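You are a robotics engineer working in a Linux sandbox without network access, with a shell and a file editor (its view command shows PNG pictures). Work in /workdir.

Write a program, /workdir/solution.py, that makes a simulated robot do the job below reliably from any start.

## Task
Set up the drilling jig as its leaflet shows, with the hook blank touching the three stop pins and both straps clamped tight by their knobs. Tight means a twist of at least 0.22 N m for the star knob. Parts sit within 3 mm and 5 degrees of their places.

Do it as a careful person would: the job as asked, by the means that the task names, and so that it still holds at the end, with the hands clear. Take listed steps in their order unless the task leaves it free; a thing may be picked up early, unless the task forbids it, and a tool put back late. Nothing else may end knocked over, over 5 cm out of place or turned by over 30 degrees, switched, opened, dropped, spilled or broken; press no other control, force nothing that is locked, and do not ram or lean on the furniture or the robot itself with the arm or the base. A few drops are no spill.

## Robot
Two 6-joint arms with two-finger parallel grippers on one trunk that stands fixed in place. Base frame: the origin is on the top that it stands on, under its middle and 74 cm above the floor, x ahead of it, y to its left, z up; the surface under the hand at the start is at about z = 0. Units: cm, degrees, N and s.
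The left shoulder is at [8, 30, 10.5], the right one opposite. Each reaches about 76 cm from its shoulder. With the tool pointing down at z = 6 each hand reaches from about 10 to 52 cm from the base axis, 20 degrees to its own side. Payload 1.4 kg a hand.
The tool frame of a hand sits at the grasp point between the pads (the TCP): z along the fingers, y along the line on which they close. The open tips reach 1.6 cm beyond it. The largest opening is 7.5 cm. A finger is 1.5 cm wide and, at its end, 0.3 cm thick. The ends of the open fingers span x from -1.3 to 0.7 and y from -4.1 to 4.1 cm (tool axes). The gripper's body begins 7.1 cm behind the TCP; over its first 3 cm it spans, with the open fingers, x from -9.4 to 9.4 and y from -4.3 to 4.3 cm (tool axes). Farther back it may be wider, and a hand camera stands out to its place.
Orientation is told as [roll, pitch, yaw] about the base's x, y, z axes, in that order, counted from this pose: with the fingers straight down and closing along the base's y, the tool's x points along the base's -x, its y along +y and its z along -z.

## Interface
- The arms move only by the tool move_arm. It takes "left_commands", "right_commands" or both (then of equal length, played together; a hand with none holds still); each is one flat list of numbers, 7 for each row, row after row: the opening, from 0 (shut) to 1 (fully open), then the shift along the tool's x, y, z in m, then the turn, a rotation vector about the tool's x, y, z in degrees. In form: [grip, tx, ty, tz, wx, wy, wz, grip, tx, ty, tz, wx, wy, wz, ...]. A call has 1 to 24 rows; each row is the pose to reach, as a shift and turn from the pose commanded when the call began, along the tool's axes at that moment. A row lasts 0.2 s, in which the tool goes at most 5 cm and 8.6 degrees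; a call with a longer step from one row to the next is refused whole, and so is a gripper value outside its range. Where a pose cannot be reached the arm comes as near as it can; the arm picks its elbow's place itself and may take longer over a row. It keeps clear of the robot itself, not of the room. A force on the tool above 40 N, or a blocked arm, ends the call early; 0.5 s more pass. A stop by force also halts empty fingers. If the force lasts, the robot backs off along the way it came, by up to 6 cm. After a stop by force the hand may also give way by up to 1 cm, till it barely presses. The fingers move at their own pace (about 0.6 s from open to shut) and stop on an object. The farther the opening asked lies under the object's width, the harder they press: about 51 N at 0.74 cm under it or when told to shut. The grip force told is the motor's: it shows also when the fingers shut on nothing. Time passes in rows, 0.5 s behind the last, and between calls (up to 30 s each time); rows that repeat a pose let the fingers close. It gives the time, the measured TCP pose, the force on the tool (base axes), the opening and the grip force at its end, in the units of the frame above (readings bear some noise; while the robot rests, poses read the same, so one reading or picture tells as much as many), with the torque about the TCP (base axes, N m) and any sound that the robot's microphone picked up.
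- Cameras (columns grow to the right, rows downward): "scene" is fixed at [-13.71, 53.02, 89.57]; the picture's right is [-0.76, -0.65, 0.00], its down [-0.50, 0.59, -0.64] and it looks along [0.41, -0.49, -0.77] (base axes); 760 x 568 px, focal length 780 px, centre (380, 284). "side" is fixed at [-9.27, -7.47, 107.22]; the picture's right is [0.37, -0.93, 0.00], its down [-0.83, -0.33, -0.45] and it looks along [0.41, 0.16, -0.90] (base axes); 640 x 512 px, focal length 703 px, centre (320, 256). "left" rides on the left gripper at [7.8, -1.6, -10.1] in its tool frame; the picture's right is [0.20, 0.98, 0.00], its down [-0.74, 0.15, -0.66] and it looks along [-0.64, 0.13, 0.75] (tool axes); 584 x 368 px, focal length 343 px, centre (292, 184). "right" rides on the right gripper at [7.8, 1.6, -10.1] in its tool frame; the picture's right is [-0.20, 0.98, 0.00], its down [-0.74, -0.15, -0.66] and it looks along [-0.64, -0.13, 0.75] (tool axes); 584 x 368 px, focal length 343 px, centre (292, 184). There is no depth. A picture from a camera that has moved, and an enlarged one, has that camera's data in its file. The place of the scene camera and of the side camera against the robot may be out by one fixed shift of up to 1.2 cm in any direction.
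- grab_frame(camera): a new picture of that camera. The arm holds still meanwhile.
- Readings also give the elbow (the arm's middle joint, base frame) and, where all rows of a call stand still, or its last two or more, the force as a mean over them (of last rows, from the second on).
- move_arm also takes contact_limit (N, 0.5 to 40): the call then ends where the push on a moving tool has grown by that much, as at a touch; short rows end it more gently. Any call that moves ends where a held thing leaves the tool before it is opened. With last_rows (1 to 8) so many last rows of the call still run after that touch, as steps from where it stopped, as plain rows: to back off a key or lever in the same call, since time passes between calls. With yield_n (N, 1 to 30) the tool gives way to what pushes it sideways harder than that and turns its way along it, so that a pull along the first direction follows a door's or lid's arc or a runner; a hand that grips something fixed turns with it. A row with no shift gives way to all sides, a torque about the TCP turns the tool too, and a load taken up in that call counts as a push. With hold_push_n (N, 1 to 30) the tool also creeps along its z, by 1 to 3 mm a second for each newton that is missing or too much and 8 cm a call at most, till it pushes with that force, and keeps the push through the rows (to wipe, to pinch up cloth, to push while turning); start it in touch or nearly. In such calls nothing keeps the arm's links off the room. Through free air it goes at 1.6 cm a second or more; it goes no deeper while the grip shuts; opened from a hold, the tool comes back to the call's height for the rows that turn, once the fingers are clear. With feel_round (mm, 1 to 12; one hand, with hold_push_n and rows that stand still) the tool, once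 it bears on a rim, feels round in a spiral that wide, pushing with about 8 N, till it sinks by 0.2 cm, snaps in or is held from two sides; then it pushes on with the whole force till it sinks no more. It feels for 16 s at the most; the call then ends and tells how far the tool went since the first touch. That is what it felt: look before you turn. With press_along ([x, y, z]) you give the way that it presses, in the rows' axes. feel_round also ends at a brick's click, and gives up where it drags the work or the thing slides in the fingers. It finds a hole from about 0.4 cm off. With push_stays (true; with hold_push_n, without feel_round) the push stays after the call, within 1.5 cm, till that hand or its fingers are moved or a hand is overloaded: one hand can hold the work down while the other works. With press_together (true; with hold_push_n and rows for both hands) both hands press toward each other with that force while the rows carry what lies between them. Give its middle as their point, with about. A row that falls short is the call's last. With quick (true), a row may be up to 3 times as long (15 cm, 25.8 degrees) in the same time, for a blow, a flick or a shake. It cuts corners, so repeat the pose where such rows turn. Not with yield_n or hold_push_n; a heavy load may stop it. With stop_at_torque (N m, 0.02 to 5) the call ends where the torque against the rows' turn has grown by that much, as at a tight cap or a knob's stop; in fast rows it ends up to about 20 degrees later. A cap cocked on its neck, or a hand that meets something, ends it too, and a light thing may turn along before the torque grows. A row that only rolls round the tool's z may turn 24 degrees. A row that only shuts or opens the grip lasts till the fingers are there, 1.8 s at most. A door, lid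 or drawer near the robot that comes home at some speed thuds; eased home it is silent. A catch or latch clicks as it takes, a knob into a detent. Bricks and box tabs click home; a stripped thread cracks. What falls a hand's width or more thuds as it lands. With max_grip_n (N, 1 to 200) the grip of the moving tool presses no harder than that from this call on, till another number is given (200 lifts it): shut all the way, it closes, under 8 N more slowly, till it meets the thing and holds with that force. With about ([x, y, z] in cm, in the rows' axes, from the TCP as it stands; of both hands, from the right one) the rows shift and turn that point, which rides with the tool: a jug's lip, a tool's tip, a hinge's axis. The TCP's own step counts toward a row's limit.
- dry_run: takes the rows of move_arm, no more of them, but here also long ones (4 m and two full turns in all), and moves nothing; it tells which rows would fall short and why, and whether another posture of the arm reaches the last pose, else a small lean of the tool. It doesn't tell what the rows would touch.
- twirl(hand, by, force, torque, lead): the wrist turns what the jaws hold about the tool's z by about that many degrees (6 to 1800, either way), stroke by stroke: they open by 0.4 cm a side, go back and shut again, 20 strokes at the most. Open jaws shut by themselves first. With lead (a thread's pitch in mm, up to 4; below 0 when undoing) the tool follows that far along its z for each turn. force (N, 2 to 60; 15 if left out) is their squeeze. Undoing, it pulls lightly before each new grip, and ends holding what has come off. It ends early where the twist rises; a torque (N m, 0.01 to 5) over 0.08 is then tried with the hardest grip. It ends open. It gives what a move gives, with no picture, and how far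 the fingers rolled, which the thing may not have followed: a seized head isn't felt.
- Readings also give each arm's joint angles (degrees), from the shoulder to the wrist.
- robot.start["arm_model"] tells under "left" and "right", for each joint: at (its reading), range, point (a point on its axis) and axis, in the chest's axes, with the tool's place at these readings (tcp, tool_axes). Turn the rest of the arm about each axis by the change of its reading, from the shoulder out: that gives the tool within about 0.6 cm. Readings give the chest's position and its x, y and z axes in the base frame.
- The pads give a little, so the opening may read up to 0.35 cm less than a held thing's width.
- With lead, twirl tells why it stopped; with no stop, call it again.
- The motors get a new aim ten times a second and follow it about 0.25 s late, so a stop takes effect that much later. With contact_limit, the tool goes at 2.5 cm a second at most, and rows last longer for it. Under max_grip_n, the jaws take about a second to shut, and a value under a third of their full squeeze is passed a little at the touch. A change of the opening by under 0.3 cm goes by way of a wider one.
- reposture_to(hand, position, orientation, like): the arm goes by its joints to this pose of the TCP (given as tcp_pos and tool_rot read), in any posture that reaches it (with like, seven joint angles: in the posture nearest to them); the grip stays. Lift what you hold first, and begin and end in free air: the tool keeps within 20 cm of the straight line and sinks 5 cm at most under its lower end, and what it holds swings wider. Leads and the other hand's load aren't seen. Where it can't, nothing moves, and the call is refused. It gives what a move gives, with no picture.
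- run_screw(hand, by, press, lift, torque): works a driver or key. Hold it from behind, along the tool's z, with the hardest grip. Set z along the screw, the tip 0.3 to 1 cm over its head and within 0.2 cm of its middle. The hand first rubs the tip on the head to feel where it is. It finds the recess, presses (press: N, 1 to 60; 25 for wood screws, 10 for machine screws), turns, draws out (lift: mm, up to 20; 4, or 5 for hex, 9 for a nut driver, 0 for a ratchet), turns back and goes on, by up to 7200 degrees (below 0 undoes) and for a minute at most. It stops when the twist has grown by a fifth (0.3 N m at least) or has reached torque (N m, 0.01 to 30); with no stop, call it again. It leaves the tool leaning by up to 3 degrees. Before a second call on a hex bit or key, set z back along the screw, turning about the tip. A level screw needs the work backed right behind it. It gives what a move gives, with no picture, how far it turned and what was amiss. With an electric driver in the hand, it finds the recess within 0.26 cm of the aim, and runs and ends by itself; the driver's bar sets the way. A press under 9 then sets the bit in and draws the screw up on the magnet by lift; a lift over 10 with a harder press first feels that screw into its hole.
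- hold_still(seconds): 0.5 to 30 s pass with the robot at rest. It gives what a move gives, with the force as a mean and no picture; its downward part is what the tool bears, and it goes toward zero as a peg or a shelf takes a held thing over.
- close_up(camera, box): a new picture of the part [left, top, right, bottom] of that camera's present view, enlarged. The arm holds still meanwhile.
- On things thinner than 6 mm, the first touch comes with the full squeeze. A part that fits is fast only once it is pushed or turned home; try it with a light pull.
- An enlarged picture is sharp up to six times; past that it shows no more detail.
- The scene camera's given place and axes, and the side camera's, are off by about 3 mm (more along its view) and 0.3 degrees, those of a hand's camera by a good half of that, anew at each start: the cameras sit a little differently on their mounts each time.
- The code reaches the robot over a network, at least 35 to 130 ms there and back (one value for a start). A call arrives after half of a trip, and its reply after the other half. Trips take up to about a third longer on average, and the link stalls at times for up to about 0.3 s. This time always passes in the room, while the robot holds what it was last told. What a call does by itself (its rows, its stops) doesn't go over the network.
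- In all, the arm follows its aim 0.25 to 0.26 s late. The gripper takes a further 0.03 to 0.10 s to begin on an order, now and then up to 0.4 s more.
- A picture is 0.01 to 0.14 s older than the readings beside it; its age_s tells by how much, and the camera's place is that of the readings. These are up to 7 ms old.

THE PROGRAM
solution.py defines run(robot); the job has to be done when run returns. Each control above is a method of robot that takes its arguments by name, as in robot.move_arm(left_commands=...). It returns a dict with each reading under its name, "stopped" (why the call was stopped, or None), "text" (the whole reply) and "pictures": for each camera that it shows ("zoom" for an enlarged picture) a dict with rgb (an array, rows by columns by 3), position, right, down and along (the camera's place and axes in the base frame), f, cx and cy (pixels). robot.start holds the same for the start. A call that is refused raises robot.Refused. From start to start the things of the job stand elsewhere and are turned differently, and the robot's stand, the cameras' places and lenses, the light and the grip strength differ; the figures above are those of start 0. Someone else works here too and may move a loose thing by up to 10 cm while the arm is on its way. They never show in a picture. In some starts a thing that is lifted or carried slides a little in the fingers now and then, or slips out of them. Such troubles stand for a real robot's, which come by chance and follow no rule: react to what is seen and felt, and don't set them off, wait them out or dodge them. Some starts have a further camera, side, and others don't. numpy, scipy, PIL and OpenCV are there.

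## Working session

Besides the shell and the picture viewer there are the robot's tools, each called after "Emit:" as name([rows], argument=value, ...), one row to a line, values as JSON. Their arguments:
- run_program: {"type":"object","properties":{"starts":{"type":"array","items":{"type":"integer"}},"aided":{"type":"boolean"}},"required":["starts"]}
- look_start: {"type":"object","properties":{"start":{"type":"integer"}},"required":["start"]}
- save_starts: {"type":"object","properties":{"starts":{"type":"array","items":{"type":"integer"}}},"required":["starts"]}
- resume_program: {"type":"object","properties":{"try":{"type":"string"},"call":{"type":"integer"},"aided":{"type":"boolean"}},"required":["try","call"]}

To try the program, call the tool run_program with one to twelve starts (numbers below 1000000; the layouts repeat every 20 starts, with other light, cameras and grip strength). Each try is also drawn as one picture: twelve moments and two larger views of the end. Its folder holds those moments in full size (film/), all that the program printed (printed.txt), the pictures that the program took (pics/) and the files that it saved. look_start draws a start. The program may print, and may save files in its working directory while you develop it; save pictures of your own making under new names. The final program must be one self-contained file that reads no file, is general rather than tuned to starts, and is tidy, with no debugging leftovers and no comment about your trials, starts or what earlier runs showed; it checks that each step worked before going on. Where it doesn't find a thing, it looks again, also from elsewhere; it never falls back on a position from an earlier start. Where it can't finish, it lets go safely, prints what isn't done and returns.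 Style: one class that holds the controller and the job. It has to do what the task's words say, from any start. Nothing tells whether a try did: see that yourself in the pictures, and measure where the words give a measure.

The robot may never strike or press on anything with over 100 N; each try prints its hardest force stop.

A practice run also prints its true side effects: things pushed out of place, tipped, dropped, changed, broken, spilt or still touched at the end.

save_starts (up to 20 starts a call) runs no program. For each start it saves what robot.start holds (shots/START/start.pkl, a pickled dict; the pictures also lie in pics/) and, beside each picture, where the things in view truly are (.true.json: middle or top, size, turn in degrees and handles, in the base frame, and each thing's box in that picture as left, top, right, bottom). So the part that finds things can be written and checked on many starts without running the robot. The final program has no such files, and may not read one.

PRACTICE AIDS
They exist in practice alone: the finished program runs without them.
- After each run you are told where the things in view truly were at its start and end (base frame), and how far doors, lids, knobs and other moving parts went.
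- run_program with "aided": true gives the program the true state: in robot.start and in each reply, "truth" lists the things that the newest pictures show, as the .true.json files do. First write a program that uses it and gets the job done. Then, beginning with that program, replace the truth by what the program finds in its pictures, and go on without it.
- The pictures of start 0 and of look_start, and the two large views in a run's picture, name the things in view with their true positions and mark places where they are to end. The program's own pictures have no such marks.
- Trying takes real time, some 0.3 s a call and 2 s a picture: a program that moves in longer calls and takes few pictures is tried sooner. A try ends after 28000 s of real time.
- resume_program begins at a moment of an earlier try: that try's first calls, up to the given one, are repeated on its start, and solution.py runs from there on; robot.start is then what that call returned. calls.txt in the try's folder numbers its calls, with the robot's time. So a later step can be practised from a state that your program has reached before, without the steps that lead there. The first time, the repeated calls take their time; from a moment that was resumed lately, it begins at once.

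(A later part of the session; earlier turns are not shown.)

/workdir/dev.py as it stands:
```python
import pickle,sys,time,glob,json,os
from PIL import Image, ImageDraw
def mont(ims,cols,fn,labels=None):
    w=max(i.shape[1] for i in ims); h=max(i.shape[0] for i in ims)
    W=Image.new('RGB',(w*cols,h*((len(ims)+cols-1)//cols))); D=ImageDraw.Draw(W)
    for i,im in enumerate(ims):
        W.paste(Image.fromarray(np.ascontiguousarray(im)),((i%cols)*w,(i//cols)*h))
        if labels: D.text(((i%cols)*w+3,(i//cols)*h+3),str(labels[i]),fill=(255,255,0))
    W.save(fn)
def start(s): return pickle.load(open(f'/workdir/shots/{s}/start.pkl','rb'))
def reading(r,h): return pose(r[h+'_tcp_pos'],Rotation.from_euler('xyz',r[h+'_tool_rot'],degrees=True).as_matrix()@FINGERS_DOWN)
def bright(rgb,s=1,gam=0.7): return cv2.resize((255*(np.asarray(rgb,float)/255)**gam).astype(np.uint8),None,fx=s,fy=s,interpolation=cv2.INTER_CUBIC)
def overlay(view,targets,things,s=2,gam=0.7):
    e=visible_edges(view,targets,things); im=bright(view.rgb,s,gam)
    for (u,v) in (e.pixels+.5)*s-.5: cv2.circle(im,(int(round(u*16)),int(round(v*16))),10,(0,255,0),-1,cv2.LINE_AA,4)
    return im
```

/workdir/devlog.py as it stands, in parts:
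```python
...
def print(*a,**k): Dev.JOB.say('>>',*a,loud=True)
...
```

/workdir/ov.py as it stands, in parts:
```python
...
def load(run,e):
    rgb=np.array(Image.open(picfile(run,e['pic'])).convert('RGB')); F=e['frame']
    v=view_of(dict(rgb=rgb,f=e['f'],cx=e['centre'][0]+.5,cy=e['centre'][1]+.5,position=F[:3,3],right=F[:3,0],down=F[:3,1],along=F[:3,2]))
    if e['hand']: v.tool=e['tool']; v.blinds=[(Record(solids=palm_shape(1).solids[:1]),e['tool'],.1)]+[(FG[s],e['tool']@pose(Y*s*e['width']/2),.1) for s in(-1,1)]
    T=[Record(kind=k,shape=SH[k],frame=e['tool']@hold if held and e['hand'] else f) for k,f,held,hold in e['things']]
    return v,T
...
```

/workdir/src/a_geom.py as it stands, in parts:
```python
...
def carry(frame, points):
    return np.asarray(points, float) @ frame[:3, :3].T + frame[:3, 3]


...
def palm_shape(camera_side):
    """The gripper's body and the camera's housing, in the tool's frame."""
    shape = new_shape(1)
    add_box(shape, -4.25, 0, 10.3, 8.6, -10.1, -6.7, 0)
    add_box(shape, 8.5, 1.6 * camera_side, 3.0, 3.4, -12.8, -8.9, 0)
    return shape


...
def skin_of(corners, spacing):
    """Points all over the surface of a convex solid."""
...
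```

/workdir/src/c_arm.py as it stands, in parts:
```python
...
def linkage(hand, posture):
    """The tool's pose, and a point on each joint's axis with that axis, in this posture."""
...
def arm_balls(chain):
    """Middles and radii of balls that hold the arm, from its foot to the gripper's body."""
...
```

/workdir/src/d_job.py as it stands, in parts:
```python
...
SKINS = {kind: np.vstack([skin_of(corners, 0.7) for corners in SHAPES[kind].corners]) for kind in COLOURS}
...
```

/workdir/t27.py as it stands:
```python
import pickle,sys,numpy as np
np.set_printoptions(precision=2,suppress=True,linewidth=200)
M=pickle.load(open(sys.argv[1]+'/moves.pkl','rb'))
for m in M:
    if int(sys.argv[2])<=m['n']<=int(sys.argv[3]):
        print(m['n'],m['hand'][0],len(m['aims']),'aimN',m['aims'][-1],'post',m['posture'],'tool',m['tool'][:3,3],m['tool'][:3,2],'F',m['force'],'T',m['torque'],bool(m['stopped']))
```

```bash
cd /workdir && awk -F'|' '$1>=185' runs/026_start1238/trace.txt | cut -c1-200 | head -70; python3 t27.py runs/026_start1238 205 247 | cut -c1-200
```

```text
185|78|338s    look r sure 0.76/966 c1 d [-0.02 -0.01 -0.03 -0.07 0.07 0.06] large bush 0.77/56 [0.00 0.00 -0.06 0.53 0.52 0.00] 0.2s
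185|78|338s RESULT large bush r0 pecks 1 [0.00 0.00 -0.05] tilt 0.7 0.77 true[29.59 -8.40] y90 t0 z4.7
185|78|338s == block
185|78|338s   plan block right lean 0 final cost 0.4 [48.17 -40.44 1.20] 0.3s
188|79|346s    look r sure 0.88/343 c0 d [-0.01 -0.02 -0.03 -0.03 0.05 0.04] block 0.88/321 [0.07 0.03 0.00 0.05 -0.07 -0.16] 0.1s
190|80|348s    look r sure 0.88/355 c1 d [-0.03 -0.03 -0.05 -0.02 0.10 0.00] block 0.88/338 [0.02 0.03 0.01 0.03 -0.08 0.10] 0.1s
193|81|351s    look r sure 0.95/20 c0 d [0.00 -0.05 0.03 -0.05 -0.05 -0.04] 0.1s
193|81|351s    held block 0.83 d [0.03 -0.00 -0.01 -0.16 0.01 -0.15] w 5.07 true[48.59 -40.40] y117 t1 z2.4 [48.57 -40.36 2.53]
195|82|355s    look r sure 0.85/277 c6 d [0.16 -0.08 -0.10 0.14 -0.08 -0.03] 0.1s
195|82|355s    held block 0.70 d [-0.00 -0.00 -0.00 -0.00 0.02 -0.00] w 5.07 true[40.99 -12.80] y90 t1 z4.1 [41.03 -12.75 4.13]
196|82|358s      peck aim [0.00 0.00 0.73] at [-0.07 -0.15 -0.00 -0.17 0.14 -0.22] F [-1.5 -1.3 -4.7]
197|82|359s      lowered block [0.04 -0.11 0.05 0.25 -0.65 -0.03] F [ 8.2  4.  -2.6]
200|83|362s    look r sure 0.79/562 c2 d [-0.01 0.06 -0.01 0.07 -0.10 0.23] block 0.75/325 [-0.03 -0.04 -0.06 -0.18 0.18 0.09] 0.1s
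200|83|362s RESULT block r0 pecks 1 [-0.03 -0.04 -0.03] tilt 0.3 0.75 true[40.79 -12.90] y90 t0 z2.8
200|83|362s == block
200|83|362s   plan block right lean 7 final cost 6.3 [16.95 -24.18 -0.10] 0.3s
202|84|368s    look r sure 0.81/666 c6 d [0.11 0.02 0.01 -0.03 -0.47 0.23] block 0.85/312 [0.10 0.16 0.02 0.20 -0.04 0.08] 0.1s
204|85|370s    look r sure 0.78/449 c2 d [0.09 0.00 0.00 0.11 -0.02 -0.05] block 0.82/328 [0.00 0.01 -0.00 0.26 0.07 0.03] 0.1s
208|86|374s    look r sure 0.72/214 c4 d [0.07 0.02 0.03 -0.07 -0.27 0.16] 0.1s
208|86|374s    held block 0.56 d [0.02 -0.07 0.12 2.48 0.08 -0.55] w 5.15 true[16.99 -24.10] y-23 t6 z0.6 [16.71 -23.91 0.96]
209|86|377s    raised 1.5
210|87|377s    look r sure 0.77/378 c4 d [-0.07 -0.04 -0.03 -0.10 0.17 -0.10] 0.1s
210|87|377s    held block 0.57 d [-0.00 -0.00 -0.00 0.05 0.02 -0.01] w 5.15 true[16.79 -24.20] y-26 t4 z2.6 [16.80 -24.10 2.77]
212|87|380s    ! {} ["right hand out of reach, approached as far as the arm can: row 2 (row 2: the arm would meet the robot's body; short by 0.4 cm and 1.0 degrees)"] 7.49 5.15
213|87|381s    ! {} ["right hand out of reach, approached as far as the arm can: row 1 (row 1: the arm would meet the robot's body; short by 0.3 cm and 0.0 degrees)"] 7.49 5.15
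213|87|381s      lowered block [0.03 -0.05 0.52 -0.30 0.25 0.59] F [ 1.6 -1.5 -2.4]
213|87|381s >> Trouble: something is in the way of the block.
214|87|382s    ! {} ["right hand out of reach, approached as far as the arm can: row 1 (row 1: the arm would meet the robot's body; short by 0.3 cm and 1.0 degrees)"] 7.49 5.15
216|88|384s    look r sure 0.78/418 c2 d [-0.01 0.01 0.01 -0.03 -0.03 0.08] 0.1s
216|88|384s    held block 0.71 d [-0.03 -0.10 0.07 2.19 0.12 0.34] w 5.15 true[16.79 -24.30] y-25 t4 z3.4 [16.85 -24.24 3.58]
217|88|386s    raised 1.5
218|89|386s    look r sure 0.78/383 c3 d [-0.02 -0.01 0.01 -0.13 -0.02 0.17] 0.1s
218|89|386s    held block 0.71 d [0.00 -0.00 0.00 0.05 -0.00 -0.00] w 5.15 true[17.19 -24.10] y-25 t2 z2.8 [17.18 -24.02 2.86]
220|89|390s      lowered block [0.18 0.10 0.09 -0.24 0.17 0.09] F [ 3.5 -1.8  1.6]
223|90|393s    look r sure 0.78/708 c3 d [-0.00 -0.02 0.01 -0.06 -0.05 -0.03] block 0.81/316 [0.04 -0.06 0.00 0.04 -0.21 -0.97] 0.1s
223|90|393s   plan block right lean 7 final cost 6.7 [17.27 -23.97 -0.08] 0.3s
225|91|395s    look r sure 0.80/672 c3 d [0.09 0.01 0.00 0.02 -0.32 0.15] block 0.85/307 [-0.02 -0.02 0.01 0.03 -0.01 0.05] 0.2s
227|92|397s    look r sure 0.78/454 c5 d [0.04 -0.02 0.02 0.04 -0.13 -0.16] block 0.82/318 [0.03 0.03 0.00 0.13 -0.04 0.03] 0.1s
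230|93|400s    look r sure 0.72/214 c3 d [0.08 -0.03 0.02 -0.08 -0.20 -0.16] 0.1s
230|93|400s    held block 0.57 d [0.08 -0.06 0.22 2.40 0.01 -0.77] w 5.11 true[17.29 -23.90] y-24 t7 z0.6 [17.00 -23.82 1.08]
231|93|403s    raised 1.5
232|94|403s    look r sure 0.78/386 c3 d [-0.06 -0.04 -0.03 -0.08 0.13 -0.10] 0.1s
232|94|403s    held block 0.57 d [-0.00 -0.00 0.00 0.05 0.02 -0.01] w 5.11 true[17.19 -24.00] y-26 t3 z2.5 [17.09 -23.96 2.67]
237|94|410s    ! {} ["right hand out of reach, approached as far as the arm can: row 3 (row 3: the arm would meet the robot's body; short by 0.4 cm and 0.0 degrees)"] 7.49 5.1
238|94|411s    ! {} ["right hand out of reach, approached as far as the arm can: row 1 (row 1: the arm would meet the robot's body; short by 0.4 cm and 1.0 degrees)"] 7.49 5.1
238|94|411s      lowered block [-0.07 -0.15 0.78 0.09 -0.08 0.08] F [ 1.   1.5 -1.4]
238|94|411s >> Trouble: something is in the way of the block.
239|94|412s    ! {} ["right hand out of reach, approached as far as the arm can: row 1 (row 1: the arm would meet the robot's body; short by 0.4 cm and 1.0 degrees)"] 7.49 5.1
241|95|414s    look r sure 0.78/436 c1 d [-0.01 -0.01 -0.00 -0.00 0.00 -0.00] 0.1s
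241|95|414s    held block 0.73 d [-0.21 -0.08 0.02 1.02 -4.71 1.14] w 5.1 true[17.09 -24.20] y-27 t5 z3.3 [17.18 -24.00 3.63]
241|95|414s >> Trouble: there is no clear way for the arm.
244|96|419s    look r sure 0.79/574 c1 d [-0.01 0.02 0.02 0.05 -0.02 0.09] 0.2s
244|96|419s    held block 0.81 d [-0.03 -0.04 0.04 0.75 -0.23 0.17] w 5.1 true[16.99 -24.20] y-27 t5 z6.7 [17.06 -24.11 6.95]
244|96|419s >> Trouble: there is no clear way for the arm.
247|97|423s    look r sure 0.76/627 c1 d [0.01 -0.00 0.01 0.02 -0.04 -0.09] 0.2s
247|97|423s    held block 0.84 d [-0.01 -0.02 0.02 0.34 -0.04 0.05] w 5.1 true[17.19 -24.10] y-27 t4 z10.0 [17.26 -23.97 10.27]
247|97|423s >> Trouble: there is no clear way for the arm.
247|97|423s >> Trouble: there is no clear way for the arm.
247|97|423s >> Trouble: there is no clear way for the arm.
247|97|423s >> Trouble: there is no clear way for the arm.
247|97|423s >> Trouble: there is no clear way for the arm.
247|97|423s >> Trouble: there is no clear way for the arm.
247|97|423s >> Trouble: there is no clear way for the arm.
247|97|423s >> Cannot go on: the block will not go to its place.
247|97|423s >> Trouble: there is no clear way for the arm.
267|97|456s      lowered block [1.80 0.81 0.68 0.16 -0.24 -0.19] F [-2.4  0.3  6.6]
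271|97|465s >> Not done: heel blocks on their pegs; straps over the studs; knobs tight.
205 r 2 aimN [ 20.73 -17.62 141.64  61.57  17.07 -48.15] post [ 20.92 -17.56 142.15  61.47  16.67 -47.9 ] tool [ 17.08 -24.42   2.89] [-0.17  0.21 -0.96] F [-0.4 -0.1 -0.6] T [-0.05 -0.03  0.03] False
206 r 1 aimN [ 20.75 -17.69 141.67  61.59  17.07 -48.14] post [ 20.8  -17.83 141.92  61.71  16.67 -47.98] tool [ 17.15 -24.42   3.03] [-0.17  0.21 -0.96] F [ 0.1 -0.3 -0.3] T [-0.01 -0.15  0.01] False
207 r 2 aimN [ 20.79 -19.71 139.13  65.94  16.9  -47.86] post [ 20.69 -19.04 140.14  64.49  16.51 -48.26] tool [ 17.15 -24.51   4.07] [-0.16  0.21 -0.96] F [ 1.3  1.  -6.3] T [-0.02  0.   -0.02] False
209 r 9 aimN [ 29.9  -28.74 140.12  65.61   8.11 -36.55] post [ 29.78 -28.89 140.17  65.75   8.42 -36.63] tool [ 16.84 -24.39   6.01] [ 0.    0.14 -0.99] F [ 0.9  0.1 -2.8] T [-0.03  0.07  0.03] False
211 r 7 aimN [ 29.96 -27.69 144.96  59.37   8.06 -37.11] post [ 29.84 -27.24 144.69  59.54   8.23 -37.54] tool [ 17.05 -24.39   3.65] [ 0.    0.13 -0.99] F [ 1.6 -2.  -1.1] T [-0.01  0.1   0.07] False
212 r 3 aimN [ 29.47 -27.72 146.25  57.62   8.62 -36.99] post [ 29.84 -27.24 144.71  59.51   8.23 -37.54] tool [ 17.05 -24.39   3.64] [ 0.    0.13 -0.99] F [ 0.5 -1.1 -2.8] T [-0.02  0.23  0.09] True
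213 r 4 aimN [ 29.47 -27.06 146.64  57.09   8.62 -36.99] post [ 29.86 -27.26 144.73  59.52   8.23 -37.53] tool [ 17.04 -24.39   3.64] [ 0.    0.13 -0.99] F [ 1.6 -1.5 -2.4] T [0.01 0.23 0.07] True
214 r 1 aimN [ 29.86 -27.26 144.73  59.52   8.23 -37.53] post [ 29.86 -27.26 144.73  59.52   8.23 -37.53] tool [ 17.04 -24.39   3.64] [ 0.    0.13 -0.99] F [ 1.  -1.1 -2.8] T [0.04 0.22 0.07] True
215 r 8 aimN [ 29.82 -29.68 136.55  68.85   8.24 -37.52] post [ 29.99 -29.43 138.42  68.08   8.08 -37.  ] tool [ 16.71 -24.55   6.84] [ 0.    0.13 -0.99] F [-0.2  0.1 -7.1] T [ 0.01  0.   -0.02] False
217 r 4 aimN [ 27.48 -27.47 139.18  66.5   10.63 -39.75] post [ 27.6  -26.8  138.82  66.39  10.14 -39.82] tool [ 17.16 -24.39   6.13] [-0.03  0.15 -0.99] F [ 0.3  0.6 -3.4] T [-0.06  0.01  0.01] False
219 r 7 aimN [ 27.35 -26.28 144.15  60.34  10.75 -39.4 ] post [ 27.32 -25.94 143.96  60.13  10.53 -39.4 ] tool [ 17.09 -24.34   3.71] [-0.03  0.16 -0.99] F [-0.1  0.1 -2.7] T [-0.04  0.05 -0.03] False
220 r 3 aimN [ 27.69 -25.53 145.35  58.4   10.2  -39.63] post [ 27.67 -25.1  144.54  58.91  10.27 -39.55] tool [ 17.2  -24.3    3.28] [-0.03  0.15 -0.99] F [ 3.5 -1.8  1.6] T [ 0.12  0.21 -0.02] False
221 r 1 aimN [ 27.67 -25.1  144.54  58.91  10.27 -39.55] post [ 27.63 -24.65 144.31  59.04  10.23 -39.52] tool [ 17.22 -24.31   3.29] [-0.03  0.15 -0.99] F [-1.5 -0.7 -1.4] T [ 0.1   0.08 -0.02] False
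222 r 5 aimN [ 27.61 -26.37 139.76  64.67  10.23 -39.54] post [ 27.6  -25.72 139.78  64.35  10.2  -39.42] tool [ 17.39 -24.21   5.47] [-0.03  0.15 -0.99] F [ 0.2  0.8 -1.1] T [0.02 0.   0.03] False
224 r 6 aimN [ 18.11 -20.3  135.57  71.62  16.8  -50.05] post [ 18.17 -20.51 135.75  71.54  16.45 -49.93] tool [ 16.97 -25.24   6.42] [-0.17  0.21 -0.96] F [-2.1  0.6 -0.8] T [-0.04 -0.04 -0.05] False
226 r 6 aimN [ 18.15 -17.9  143.14  62.2   16.84 -49.91] post [ 18.34 -18.42 142.7   62.56  16.47 -49.66] tool [ 16.82 -25.26   2.93] [-0.17  0.21 -0.96] F [-1.1  0.   1.5] T [-0.02  0.03  0.01] False
228 r 1 aimN [ 18.19 -17.93 143.12  62.23  16.84 -49.86] post [ 18.32 -18.25 142.54  62.69  16.32 -49.66] tool [ 16.89 -25.31   2.97] [-0.17  0.21 -0.96] F [ 1.1 -0.1  2.6] T [-0.09 -0.21  0.02] False
229 r 2 aimN [ 18.31 -20.1  139.51  67.07  16.62 -49.56] post [ 18.37 -19.44 140.2   65.73  16.13 -49.72] tool [ 17.03 -25.31   4.21] [-0.17  0.21 -0.96] F [-1.4 -0.9 -5.9] T [-0.05  0.03  0.01] False
231 r 9 aimN [ 27.97 -29.66 140.29  66.69   7.77 -37.83] post [ 27.7  -29.22 140.53  66.64   8.22 -38.26] tool [ 16.7  -25.16   5.93] [-0.    0.13 -0.99] F [-0.7 -1.6 -3.8] T [-0.05  0.1  -0.02] False
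233 r 7 aimN [ 27.74 -28.66 145.2   60.51   7.7  -37.89] post [ 27.54 -28.77 144.66  61.67   7.75 -38.16] tool [ 16.74 -25.33   4.01] [ 0.    0.12 -0.99] F [-1.4 -0.4 -0.1] T [-0.01 -0.01 -0.01] False
234 r 2 aimN [ 27.85 -28.67 145.22  60.51   8.27 -37.89] post [ 27.72 -28.89 144.73  61.65   7.82 -38.28] tool [ 16.71 -25.29   4.  ] [ 0.    0.12 -0.99] F [ 1.7 -0.4 -0.8] T [0.02 0.04 0.06] False
235 r 2 aimN [ 27.74 -28.67 145.24  60.5    8.27 -37.89] post [ 27.69 -28.96 144.78  61.6    7.88 -38.31] tool [ 16.71 -25.28   3.99] [ 0.    0.13 -0.99] F [ 2.7 -0.2  0.4] T [0.05 0.03 0.03] False
236 r 2 aimN [ 27.74 -28.67 145.26  60.49   7.98 -37.88] post [ 27.63 -29.22 144.94  61.51   7.79 -38.35] tool [ 16.72 -25.32   3.97] [ 0.01  0.13 -0.99] F [ 0.6  0.7 -0.6] T [ 0.02 -0.02  0.05] False
237 r 3 aimN [ 27.29 -28.73 146.21  59.65   8.29 -38.54] post [ 27.27 -29.34 145.05  61.46   8.   -38.62] tool [ 16.72 -25.35   3.94] [ 0.01  0.13 -0.99] F [ 0.1  1.9 -1.2] T [ 0.01 -0.09  0.  ] True
238 r 5 aimN [ 27.45 -28.46 147.09  58.52   7.72 -38.28] post [ 27.27 -29.34 145.05  61.46   8.   -38.62] tool [ 16.72 -25.35   3.94] [ 0.01  0.13 -0.99] F [ 1.   1.5 -1.4] T [ 0.01 -0.06  0.01] True
239 r 1 aimN [ 27.27 -29.34 145.05  61.46   8.   -38.62] post [ 27.27 -29.34 145.05  61.46   8.   -38.62] tool [ 16.72 -25.35   3.94] [ 0.01  0.13 -0.99] F [ 0.5  1.4 -0.8] T [ 0.01 -0.06  0.  ] True
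240 r 8 aimN [ 27.22 -31.47 136.62  70.61   8.07 -38.63] post [ 27.53 -30.45 138.9   69.05   7.96 -38.38] tool [ 16.54 -25.37   6.85] [ 0.    0.13 -0.99] F [ 1.  -1.2 -7.4] T [0.01 0.04 0.01] False
242 r 1 aimN [ 27.53 -30.45 138.9   69.05   7.96 -38.38] post [ 27.43 -30.02 138.87  69.02   7.94 -38.51] tool [ 16.56 -25.41   6.79] [-0.    0.12 -0.99] F [-1.5 -0.3 -4.3] T [-0.08  0.08 -0.03] False
243 r 8 aimN [ 27.39 -30.04 130.    77.54   8.   -38.52] post [ 27.5  -30.24 131.23  77.17   7.83 -38.45] tool [ 16.41 -25.5   10.21] [-0.01  0.12 -0.99] F [-1.3 -0.8 -7.8] T [-0.02  0.05  0.02] False
245 r 1 aimN [ 27.5  -30.24 131.23  77.17   7.83 -38.45] post [ 27.39 -29.98 131.24  77.12   7.92 -38.58] tool [ 16.42 -25.48  10.18] [-0.01  0.12 -0.99] F [-0.2  0.4 -3.8] T [-0.02  0.07  0.01] False
246 r 8 aimN [ 27.34 -28.93 121.83  85.16   7.99 -38.59] post [ 27.53 -28.35 122.73  84.19   7.87 -38.35] tool [ 16.59 -25.35  13.56] [-0.01  0.12 -0.99] F [-1.9 -0.9 -8.1] T [-0.05  0.02 -0.04] False
```

```bash
cd /workdir && cat src/c_arm.py | sed -n 1,148p
```

```text
# ---------------------------------------------------------------- arms
# A posture is (swing, shoulder, elbow, wrist pitch, wrist yaw, roll), counted alike for both arms.

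ARM_FOOT = {"left": np.array([6.0, 30.0, 10.5]), "right": np.array([6.0, -30.0, 10.5])}
UPPER_ARM, FOREARM, ELBOW_BEND = 26.4, np.hypot(24.5, 6.0), np.degrees(np.arctan2(6.0, 24.5))
WRIST_DROP, TOOL_ASIDE, TOOL_LENGTH = 7.4, 4.4, 16.63
JOINT_LOW, JOINT_HIGH = np.array([-120, -60, 28, -88, -45, -118.0]), np.array([120, 110, 165, 88, 45, 118.0])
FINGERS_DOWN = np.diag([-1.0, 1.0, -1.0])


def cross(a, b):
    return np.array([a[1] * b[2] - a[2] * b[1], a[2] * b[0] - a[0] * b[2], a[0] * b[1] - a[1] * b[0]])


def corner_of(a, b, opposite):
    """The angle (radians) between two sides of a triangle."""
    return np.arccos((a ** 2 + b ** 2 - opposite ** 2) / (2 * a * b))


def posture_for(hand, tool):
    """The posture that puts the tool at this pose; out of reach, it breaks a joint's limit."""
    ahead, along = tool[:3, 0], tool[:3, 2]
    wrist = tool[:3, 3] - TOOL_ASIDE * ahead - TOOL_LENGTH * along - ARM_FOOT[hand]
    swing = np.arctan2(wrist[1], wrist[0])
    out, side = np.array([np.cos(swing), np.sin(swing), 0]), np.array([-np.sin(swing), np.cos(swing), 0])
    hinge = unit(cross(along, side))
    knuckle = wrist - WRIST_DROP * cross(side, hinge)
    radius, height = knuckle @ out - 2.0, knuckle[2]
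    span = np.clip(np.hypot(radius, height), 2, UPPER_ARM + FOREARM - 1e-6)
    shoulder = np.arctan2(radius, height) - corner_of(UPPER_ARM, span, FOREARM)
    elbow = np.pi - corner_of(UPPER_ARM, FOREARM, span) + np.radians(ELBOW_BEND)
    pitch = np.pi + np.arctan2(-hinge[2], hinge @ out) - shoulder - elbow
    roll = np.arctan2(-ahead @ cross(along, hinge), -ahead @ hinge)
    return np.degrees([swing, shoulder, elbow, pitch, np.arcsin(along @ side), roll])


def linkage(hand, posture):
    """The tool's pose, and a point on each joint's axis with that axis, in this posture."""
    swing, shoulder, elbow, pitch, yaw, roll = np.radians(posture)
    out, side = np.array([np.cos(swing), np.sin(swing), 0]), np.array([-np.sin(swing), np.cos(swing), 0])
    slope, dip = shoulder + elbow - np.radians(ELBOW_BEND), shoulder + elbow + pitch - np.pi
    points = [ARM_FOOT[hand], ARM_FOOT[hand] + 2.0 * out]
    points.append(points[1] + UPPER_ARM * (out * np.sin(shoulder) + Z * np.cos(shoulder)))
    points.append(points[2] + FOREARM * (out * np.sin(slope) + Z * np.cos(slope)))
    hinge = out * np.cos(dip) - Z * np.sin(dip)
    drop = cross(side, hinge)
    wrist = points[3] + WRIST_DROP * drop
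    along = drop * np.cos(yaw) + side * np.sin(yaw)
    ahead = -hinge * np.cos(roll) - cross(along, hinge) * np.sin(roll)
    tool = pose(wrist + TOOL_ASIDE * ahead + TOOL_LENGTH * along, np.array([ahead, cross(along, ahead), along]).T)
    return Record(tool=tool, points=np.array(points + [wrist, wrist]),
                  axes=np.array([Z, side, side, side, hinge, along]))


def way_length(hand, start, end):
    """How long the way between two postures is; a turn of 1.9 degrees counts as a centimetre."""
    step, turns = step_between(linkage(hand, start).tool, linkage(hand, end).tool), np.abs(end - start)
    return max(np.linalg.norm(step[:3]), max(np.linalg.norm(step[3:]), turns[5]) / 1.9,
               turns @ (0.6, 0.3, 0.2, 0.1, 0.1, 0.1))


def slack_of(posture):
    """How many degrees the posture keeps from the nearest joint limit."""
    return min((posture - JOINT_LOW).min(), (JOINT_HIGH - posture).min())


def tool_pose(yaw, lean=0.0):
    """The tool's turn with the fingers down, leaning away from the camera's side."""
    return pose(matrix=turn(Z * yaw) @ turn(-Y * lean) @ FINGERS_DOWN)


def camera_mount(side):
    axes = np.array([(-side * 0.203, 0.979, 0), (-0.7389, -side * 0.153, -0.656), (-0.6425, -side * 0.133, 0.7546)])
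    return pose((7.78, side * 1.6, -10.11), Rotation.from_matrix(axes.T).as_matrix())


# What the readings may be out by: joint zeros, the foot's place and tilt, the tool's place and turn,
# the sag of shoulder and elbow, and last the play in each joint.
ERROR_SIZES = np.array([2.5] * 6 + [1.2, 1.2, 0.8, 0.4, 0.4] + [0.4] * 6 + [1.0] * 2 + [0.15] * 6)


def error_effects(chain):
    """The tool's shift and turn for one unit of each error, as columns."""
    place, axes = chain.tool[:3, 3], chain.tool[:3, :3].T
    joints = np.c_[np.radians(np.cross(chain.axes, place - chain.points)), chain.axes]
    tilts = np.c_[np.radians(np.cross([X, Y], place - chain.points[0])), [X, Y]]
    levers = np.cross(chain.points[4] - chain.points[1:3], -Z) @ chain.axes[1] / 30
    still = np.zeros((3, 3))
    return np.vstack([joints, np.c_[np.eye(3), still], tilts, np.c_[axes, still], np.c_[still, axes],
                      joints[1:3] * levers[:, None], joints]).T


def friction_of(posture):
    """About how far each joint rests behind its aim."""
    return np.array([0.15, 0.12 + 0.0075 * abs(posture[1]), 0.26, 0.22, 0.27, 0.21])


def sag_of(chain, mass, point):
    """About how far each joint gives way to a mass (kg) at a point."""
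    torques = (np.cross(point - chain.points, -0.0981 * mass * Z) * chain.axes).sum(axis=1)
    return torques * (0.45, 0.45, 0.45, 1.5, 2.3, 2.3)


def arm_balls(chain):
    """Middles and radii of balls that hold the arm, from its foot to the gripper's body."""
    foot, shoulder, elbow, knuckle, wrist = chain.points[:5]
    hinge, along = chain.axes[4:]
    crook = elbow + 5 * cross(unit(knuckle - elbow), chain.axes[2])
    links = [(foot - 8 * Z, shoulder, 3, 5.0), (shoulder, elbow, 7, 4.2), (elbow, crook, 2, 6.0),
             (crook, knuckle, 7, 4.6), (wrist + 4.5 * hinge, wrist + 7.2 * hinge, 2, 4.0),
             (wrist, wrist + 5.5 * along, 3, 3.6)]
    return (np.vstack([np.linspace(a, b, count) for a, b, count, _ in links]),
            np.concatenate([np.full(count, radius) for _, _, count, radius in links]))


def obstacles_of(things):
    """The things' solids, made ready for many questions about distance."""
    planes, boxes = [], []
    for thing in things:
        for solid, corners in zip(thing.shape.solids, thing.shape.corners):
            normals, corners = solid[:, :3] @ thing.frame[:3, :3].T, carry(thing.frame, corners)
            planes.append(np.c_[normals, solid[:, 3] - normals @ thing.frame[:3, 3]])
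            boxes.append((corners.min(axis=0), corners.max(axis=0)))
    return Record(planes=planes, low=np.array(boxes)[:, 0], high=np.array(boxes)[:, 1])


def heights_of(obstacles, points):
    """How high the obstacles reach at each point's place on the table."""
    places, heights = np.atleast_2d(points)[:, :2], np.zeros(len(np.atleast_2d(points)))
    for planes, low, high in zip(obstacles.planes, obstacles.low, obstacles.high):
        index = np.flatnonzero(((places > low[:2]) & (places < high[:2])).all(axis=1))
        upward = planes[planes[:, 2] > 0.3]
        tops = (-(places[index] @ upward[:, :2].T + upward[:, 3]) / upward[:, 2]).min(axis=1)
        inside = (np.c_[places[index], tops - 0.01] @ planes[:, :3].T + planes[:, 3]).max(axis=1) < 0
        heights[index] = np.maximum(heights[index], tops * inside)
    return heights


def gap_to(obstacles, points, radii=0.0, limit=3.0):
    """About the least distance between the obstacles and balls at these points, up to limit."""
    reach = limit + np.max(radii)
    near = ((obstacles.low < points.max(axis=0) + reach) & (obstacles.high > points.min(axis=0) - reach)).all(axis=1)
    for index in np.flatnonzero(near):
        planes = obstacles.planes[index]
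        limit = min(limit, ((planes[:, :3] @ points.T + planes[:, 3:]).max(axis=0) - radii).min())
    return limit
```

```bash
cd /workdir && awk -F'|' '$1>=116 && $1<=160' runs/026_start516/trace.txt | grep -v "register\|confirm" | cut -c1-175 | head -34; echo; awk -F'|' '$1>=140 && $1<=180' runs/026_start112/trace.txt | grep -v "register\|confirm" | cut -c1-175 | head -30
```

```text
118|44|225s    raised 1.5
119|45|225s    look r sure 0.50/109 c5 d [0.14 -0.23 -0.71 -0.21 0.07 0.27] small bush 0.12/56 [0.18 -0.33 -0.00 0.01 0.02 0.00] 0.6s
119|45|225s >> Trouble: the small bush is not where it was.
123|46|231s    look r sure 0.82/668 c1 d [-0.08 -0.24 -0.09 -0.27 0.04 -0.04] 0.1s
127|50|231s    find right small bush False
129|51|245s    look r sure 0.81/664 c1 d [-0.01 -0.00 0.02 -0.12 -0.06 0.04] 0.1s
133|55|245s    find right small bush [57.15 -8.60 6.63]
133|55|245s   plan small bush right lean -33 VIA [33.80 -30.00 1.28] cost 3.6 [57.15 -8.60 6.63] 0.5s
134|55|260s    raised 1.5
135|56|260s    look r sure 0.62/58 c6 d [-0.66 -0.31 -0.10 -0.32 -0.11 0.15] small bush 0.63/55 [0.39 -0.01 0.07 -2.92 1.83 -2.24] 0.2s
135|56|260s    look r sure 0.74/41 c0 d [0.04 0.01 -0.02 -0.07 -0.01 0.03] small bush 0.75/38 [-0.01 -0.03 0.04 -0.86 -1.34 -1.11] 0.2s
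137|57|263s    look r sure 0.71/37 c5 d [-0.15 -0.13 0.23 0.02 -0.17 -0.01] small bush 0.71/37 [0.22 0.21 -0.06 0.10 4.88 1.13] 0.4s
142|57|273s >> Trouble: the small bush did not come between the fingers.
146|58|280s    look r sure 0.87/521 c1 d [-0.06 0.04 0.01 -0.11 0.05 0.18] 0.1s
147|59|280s    find right small bush [48.19 0.49 1.18]
147|59|280s   plan small bush left lean 13 final cost 2.2 [48.19 0.49 1.18] 0.4s
151|60|304s    look l sure 0.77/404 c9 d [-0.08 0.34 -0.07 0.07 -0.02 0.09] small bush 0.72/52 [0.05 0.01 -0.01 -0.01 0.03 -0.01] 0.1s
153|61|305s    look l sure 0.78/404 c3 d [-0.03 -0.05 -0.06 0.09 0.08 -0.11] small bush 0.69/54 [0.01 0.01 -0.01 0.00 -0.00 0.00] 0.1s
157|62|309s    look l sure 0.79/343 c1 d [0.07 0.11 -0.01 0.05 -0.01 0.05] 0.1s
157|62|309s    held small bush 0.56 d [-0.03 0.01 0.01 -0.04 -0.32 0.01] w 1.66 true[48.37 0.54] y162 t0 z2.3 [48.46 0.45 2.23]
159|63|313s    look l sure 0.67/1163 c2 d [0.07 0.06 0.00 0.01 0.04 0.22] 1.1s
159|63|313s    held small bush 0.54 d [0.00 0.00 0.00 -0.00 -0.00 -0.00] w 1.66 true[30.07 6.14] y148 t1 z6.7 [30.08 6.15 6.58]
160|63|317s      peck aim [0.00 0.00 0.58] at [-0.03 0.01 0.21 -0.05 -0.11 0.01] F [ 1.  -1.5  2. ]

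140|58|290s    look r sure 0.71/209 c3 d [-0.11 0.10 -0.06 0.64 0.02 -0.12] 0.4s
140|58|290s    held large bush 0.69 d [-0.00 -0.00 -0.00 0.00 -0.01 0.00] w 2.03 true[21.84 -45.96] y120 t90 z2.5 [21.07 -46.58 4.05]
143|58|295s      lowered large bush [0.14 -0.01 -0.05 -0.27 -0.43 0.03] F [ 0.3 -0.6  2.7]
148|59|306s    look r sure 0.88/222 c1 d [-0.05 0.03 -0.03 0.08 -0.01 -0.00] 0.1s
152|63|306s    find right large bush False
158|68|322s    find scene large bush False
159|69|322s    find side large bush False
161|70|386s    look r sure 0.92/166 c1 d [-0.04 0.01 -0.01 0.04 0.01 -0.16] 0.1s
165|74|386s    find right large bush [21.17 -45.30 0.59]
165|74|386s   plan large bush right lean 0 VIA [38.00 -29.74 1.34] cost 9.5 [21.17 -45.30 0.59] 0.9s
168|75|405s    look r sure 0.71/393 c3 d [0.01 0.02 -0.02 -0.09 0.03 0.05] large bush 0.40/59 [0.22 0.06 0.00 -0.05 -0.02 1.77] 0.5s
168|75|405s >> Trouble: the large bush is not where it was.
173|76|416s    look r sure 0.92/219 c1 d [-0.01 -0.02 -0.01 0.04 -0.03 -0.17] 0.1s
174|77|416s    find right large bush [21.11 -46.68 1.13]
174|77|416s   plan large bush right lean -33 VIA [25.77 -45.87 0.14] cost 5.1 [21.11 -46.68 1.13] 0.6s
177|78|434s    look r sure 0.72/113 c2 d [0.21 0.07 -0.06 -0.06 -0.15 0.01] large bush 0.90/49 [-0.09 0.07 0.00 -0.01 0.02 -0.64] 0.1s
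179|79|436s    look r sure 0.83/69 c0 d [0.03 0.00 -0.02 -0.01 -0.03 0.02] large bush 0.84/56 [0.02 0.05 0.00 -0.01 0.01 0.04] 0.1s
```

```bash
cd /workdir && cat > t36.py <<'E'
exec(open('ov.py').read().split("if __name__")[0])
np.set_printoptions(precision=2,suppress=True,linewidth=200)
palm=palm_shape(1); skin=np.vstack([skin_of(c,1.5) for c in palm.corners])
fs={s:np.vstack([skin_of(c,sp) for c,sp in zip(FG[s].corners,(0.45,0.8,1.8,1.8))]) for s in(-1,1)}
M=pickle.load(open('runs/026_start1238/moves.pkl','rb'))
for m in M:
    if m['n'] in(205,209,211,212,219,220,233,237,240,243,246):
        p=m['aims'][-1]; ch=linkage('right',p); balls,radii=arm_balls(ch); out=[]
        hand=np.vstack([skin]+[k+Y*s*m['width']/2 for s,k in fs.items()])
        for pts in (hand, carry(m['held'][1],SKINS['block']) if m['held'] else hand):
            d=np.linalg.norm(carry(ch.tool,pts)[:,None]-balls[:10],axis=2)-radii[:10]; i,j=np.unravel_index(d.argmin(),d.shape); out+=[round(d.min(),2),pts[i],j]
        d=np.linalg.norm(balls[19:,None]-balls[:10],axis=2)-radii[:10]-radii[19:,None]
        print(m['n'],bool(m['stopped']),p,*out,'wrist',round(d.min(),2),np.unravel_index(d.argmin(),d.shape)[0]+19,np.unravel_index(d.argmin(),d.shape)[1])
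E
python3 t36.py
```

```text
205 False [ 20.73 -17.62 141.64  61.57  17.07 -48.15] 0.57 [ 7.   3.3 -8.9] 2 0.57 [ 7.   3.3 -8.9] 2 wrist 6.42 23 2
209 False [ 29.9  -28.74 140.12  65.61   8.11 -36.55] 0.11 [ 7.   3.3 -8.9] 2 1.79 [3.57 2.56 0.36] 1 wrist 6.16 23 2
211 False [ 29.96 -27.69 144.96  59.37   8.06 -37.11] -1.04 [ 7.   3.3 -8.9] 2 2.69 [3.57 2.56 0.36] 1 wrist 5.24 23 2
212 True [ 29.47 -27.72 146.25  57.62   8.62 -36.99] -1.28 [ 7.   3.3 -8.9] 2 2.88 [3.57 2.56 0.36] 0 wrist 5.04 23 2
219 False [ 27.35 -26.28 144.15  60.34  10.75 -39.4 ] -0.83 [ 7.   3.3 -8.9] 2 2.66 [3.52 2.59 0.53] 1 wrist 5.44 23 2
220 False [ 27.69 -25.53 145.35  58.4   10.2  -39.63] -0.83 [ 7.   3.3 -8.9] 2 2.89 [3.52 2.59 0.53] 0 wrist 5.29 23 2
233 False [ 27.74 -28.66 145.2   60.51   7.7  -37.89] -1.0 [ 7.   3.3 -8.9] 2 2.93 [2.6  2.55 0.54] 1 wrist 4.88 23 2
237 True [ 27.29 -28.73 146.21  59.65   8.29 -38.54] -1.14 [ 7.   3.3 -8.9] 2 3.0 [2.62 2.54 0.73] 0 wrist 4.62 23 2
240 False [ 27.22 -31.47 136.62  70.61   8.07 -38.63] 1.29 [ 7.   3.3 -8.9] 4 2.04 [2.6  2.55 0.54] 2 wrist 6.79 23 2
243 False [ 27.39 -30.04 130.    77.54   8.   -38.52] 2.26 [10.   3.3 -8.9] 5 1.06 [2.55 2.59 0.9 ] 2 wrist 8.54 23 2
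246 False [ 27.34 -28.93 121.83  85.16   7.99 -38.59] 2.7 [0.59 2.81 1.56] 2 0.98 [2.59 2.41 3.5 ] 2 wrist 10.44 23 5
```

```bash
cd /workdir && ls && wc -l src/*.py && cat mk.sh
```

```text
__pycache__
base.py
bundle.py
dev.py
devlog.py
devtruth.py
dropper.py
exp1.py
exp2.py
exp3.py
exp4.py
exp5.py
exp6.py
kin0.py
lay.py
mk.sh
mkresume.py
mkslit.py
mock.py
mont.py
old
ov.py
ovz.py
pics
runs
shots
solution.py
src
start0
sub.py
t1.py
t10.py
t11.py
t12.py
t13.py
t14.py
t15.py
t16.py
t17.py
t18.py
t19.py
t2.py
t20.py
t21.py
t22.py
t23.py
t24.py
t25.py
t26.py
t27.py
t28.py
t29.py
t3.py
t30.py
t31.py
t32.py
t33.py
t34.py
t35.py
t36.py
t4.py
t5.py
t6.py
t7.py
t8.py
t9.py
tmp
   284 src/a_geom.py
   267 src/b_see.py
   148 src/c_arm.py
   449 src/d_job.py
   113 src/e_plan.py
   266 src/e_scene.py
   203 src/f_handle.py
   268 src/g_steps.py
  1998 total
#!/bin/bash
cat src/*.py "$@" > solution.py; python3 -m py_compile solution.py
```

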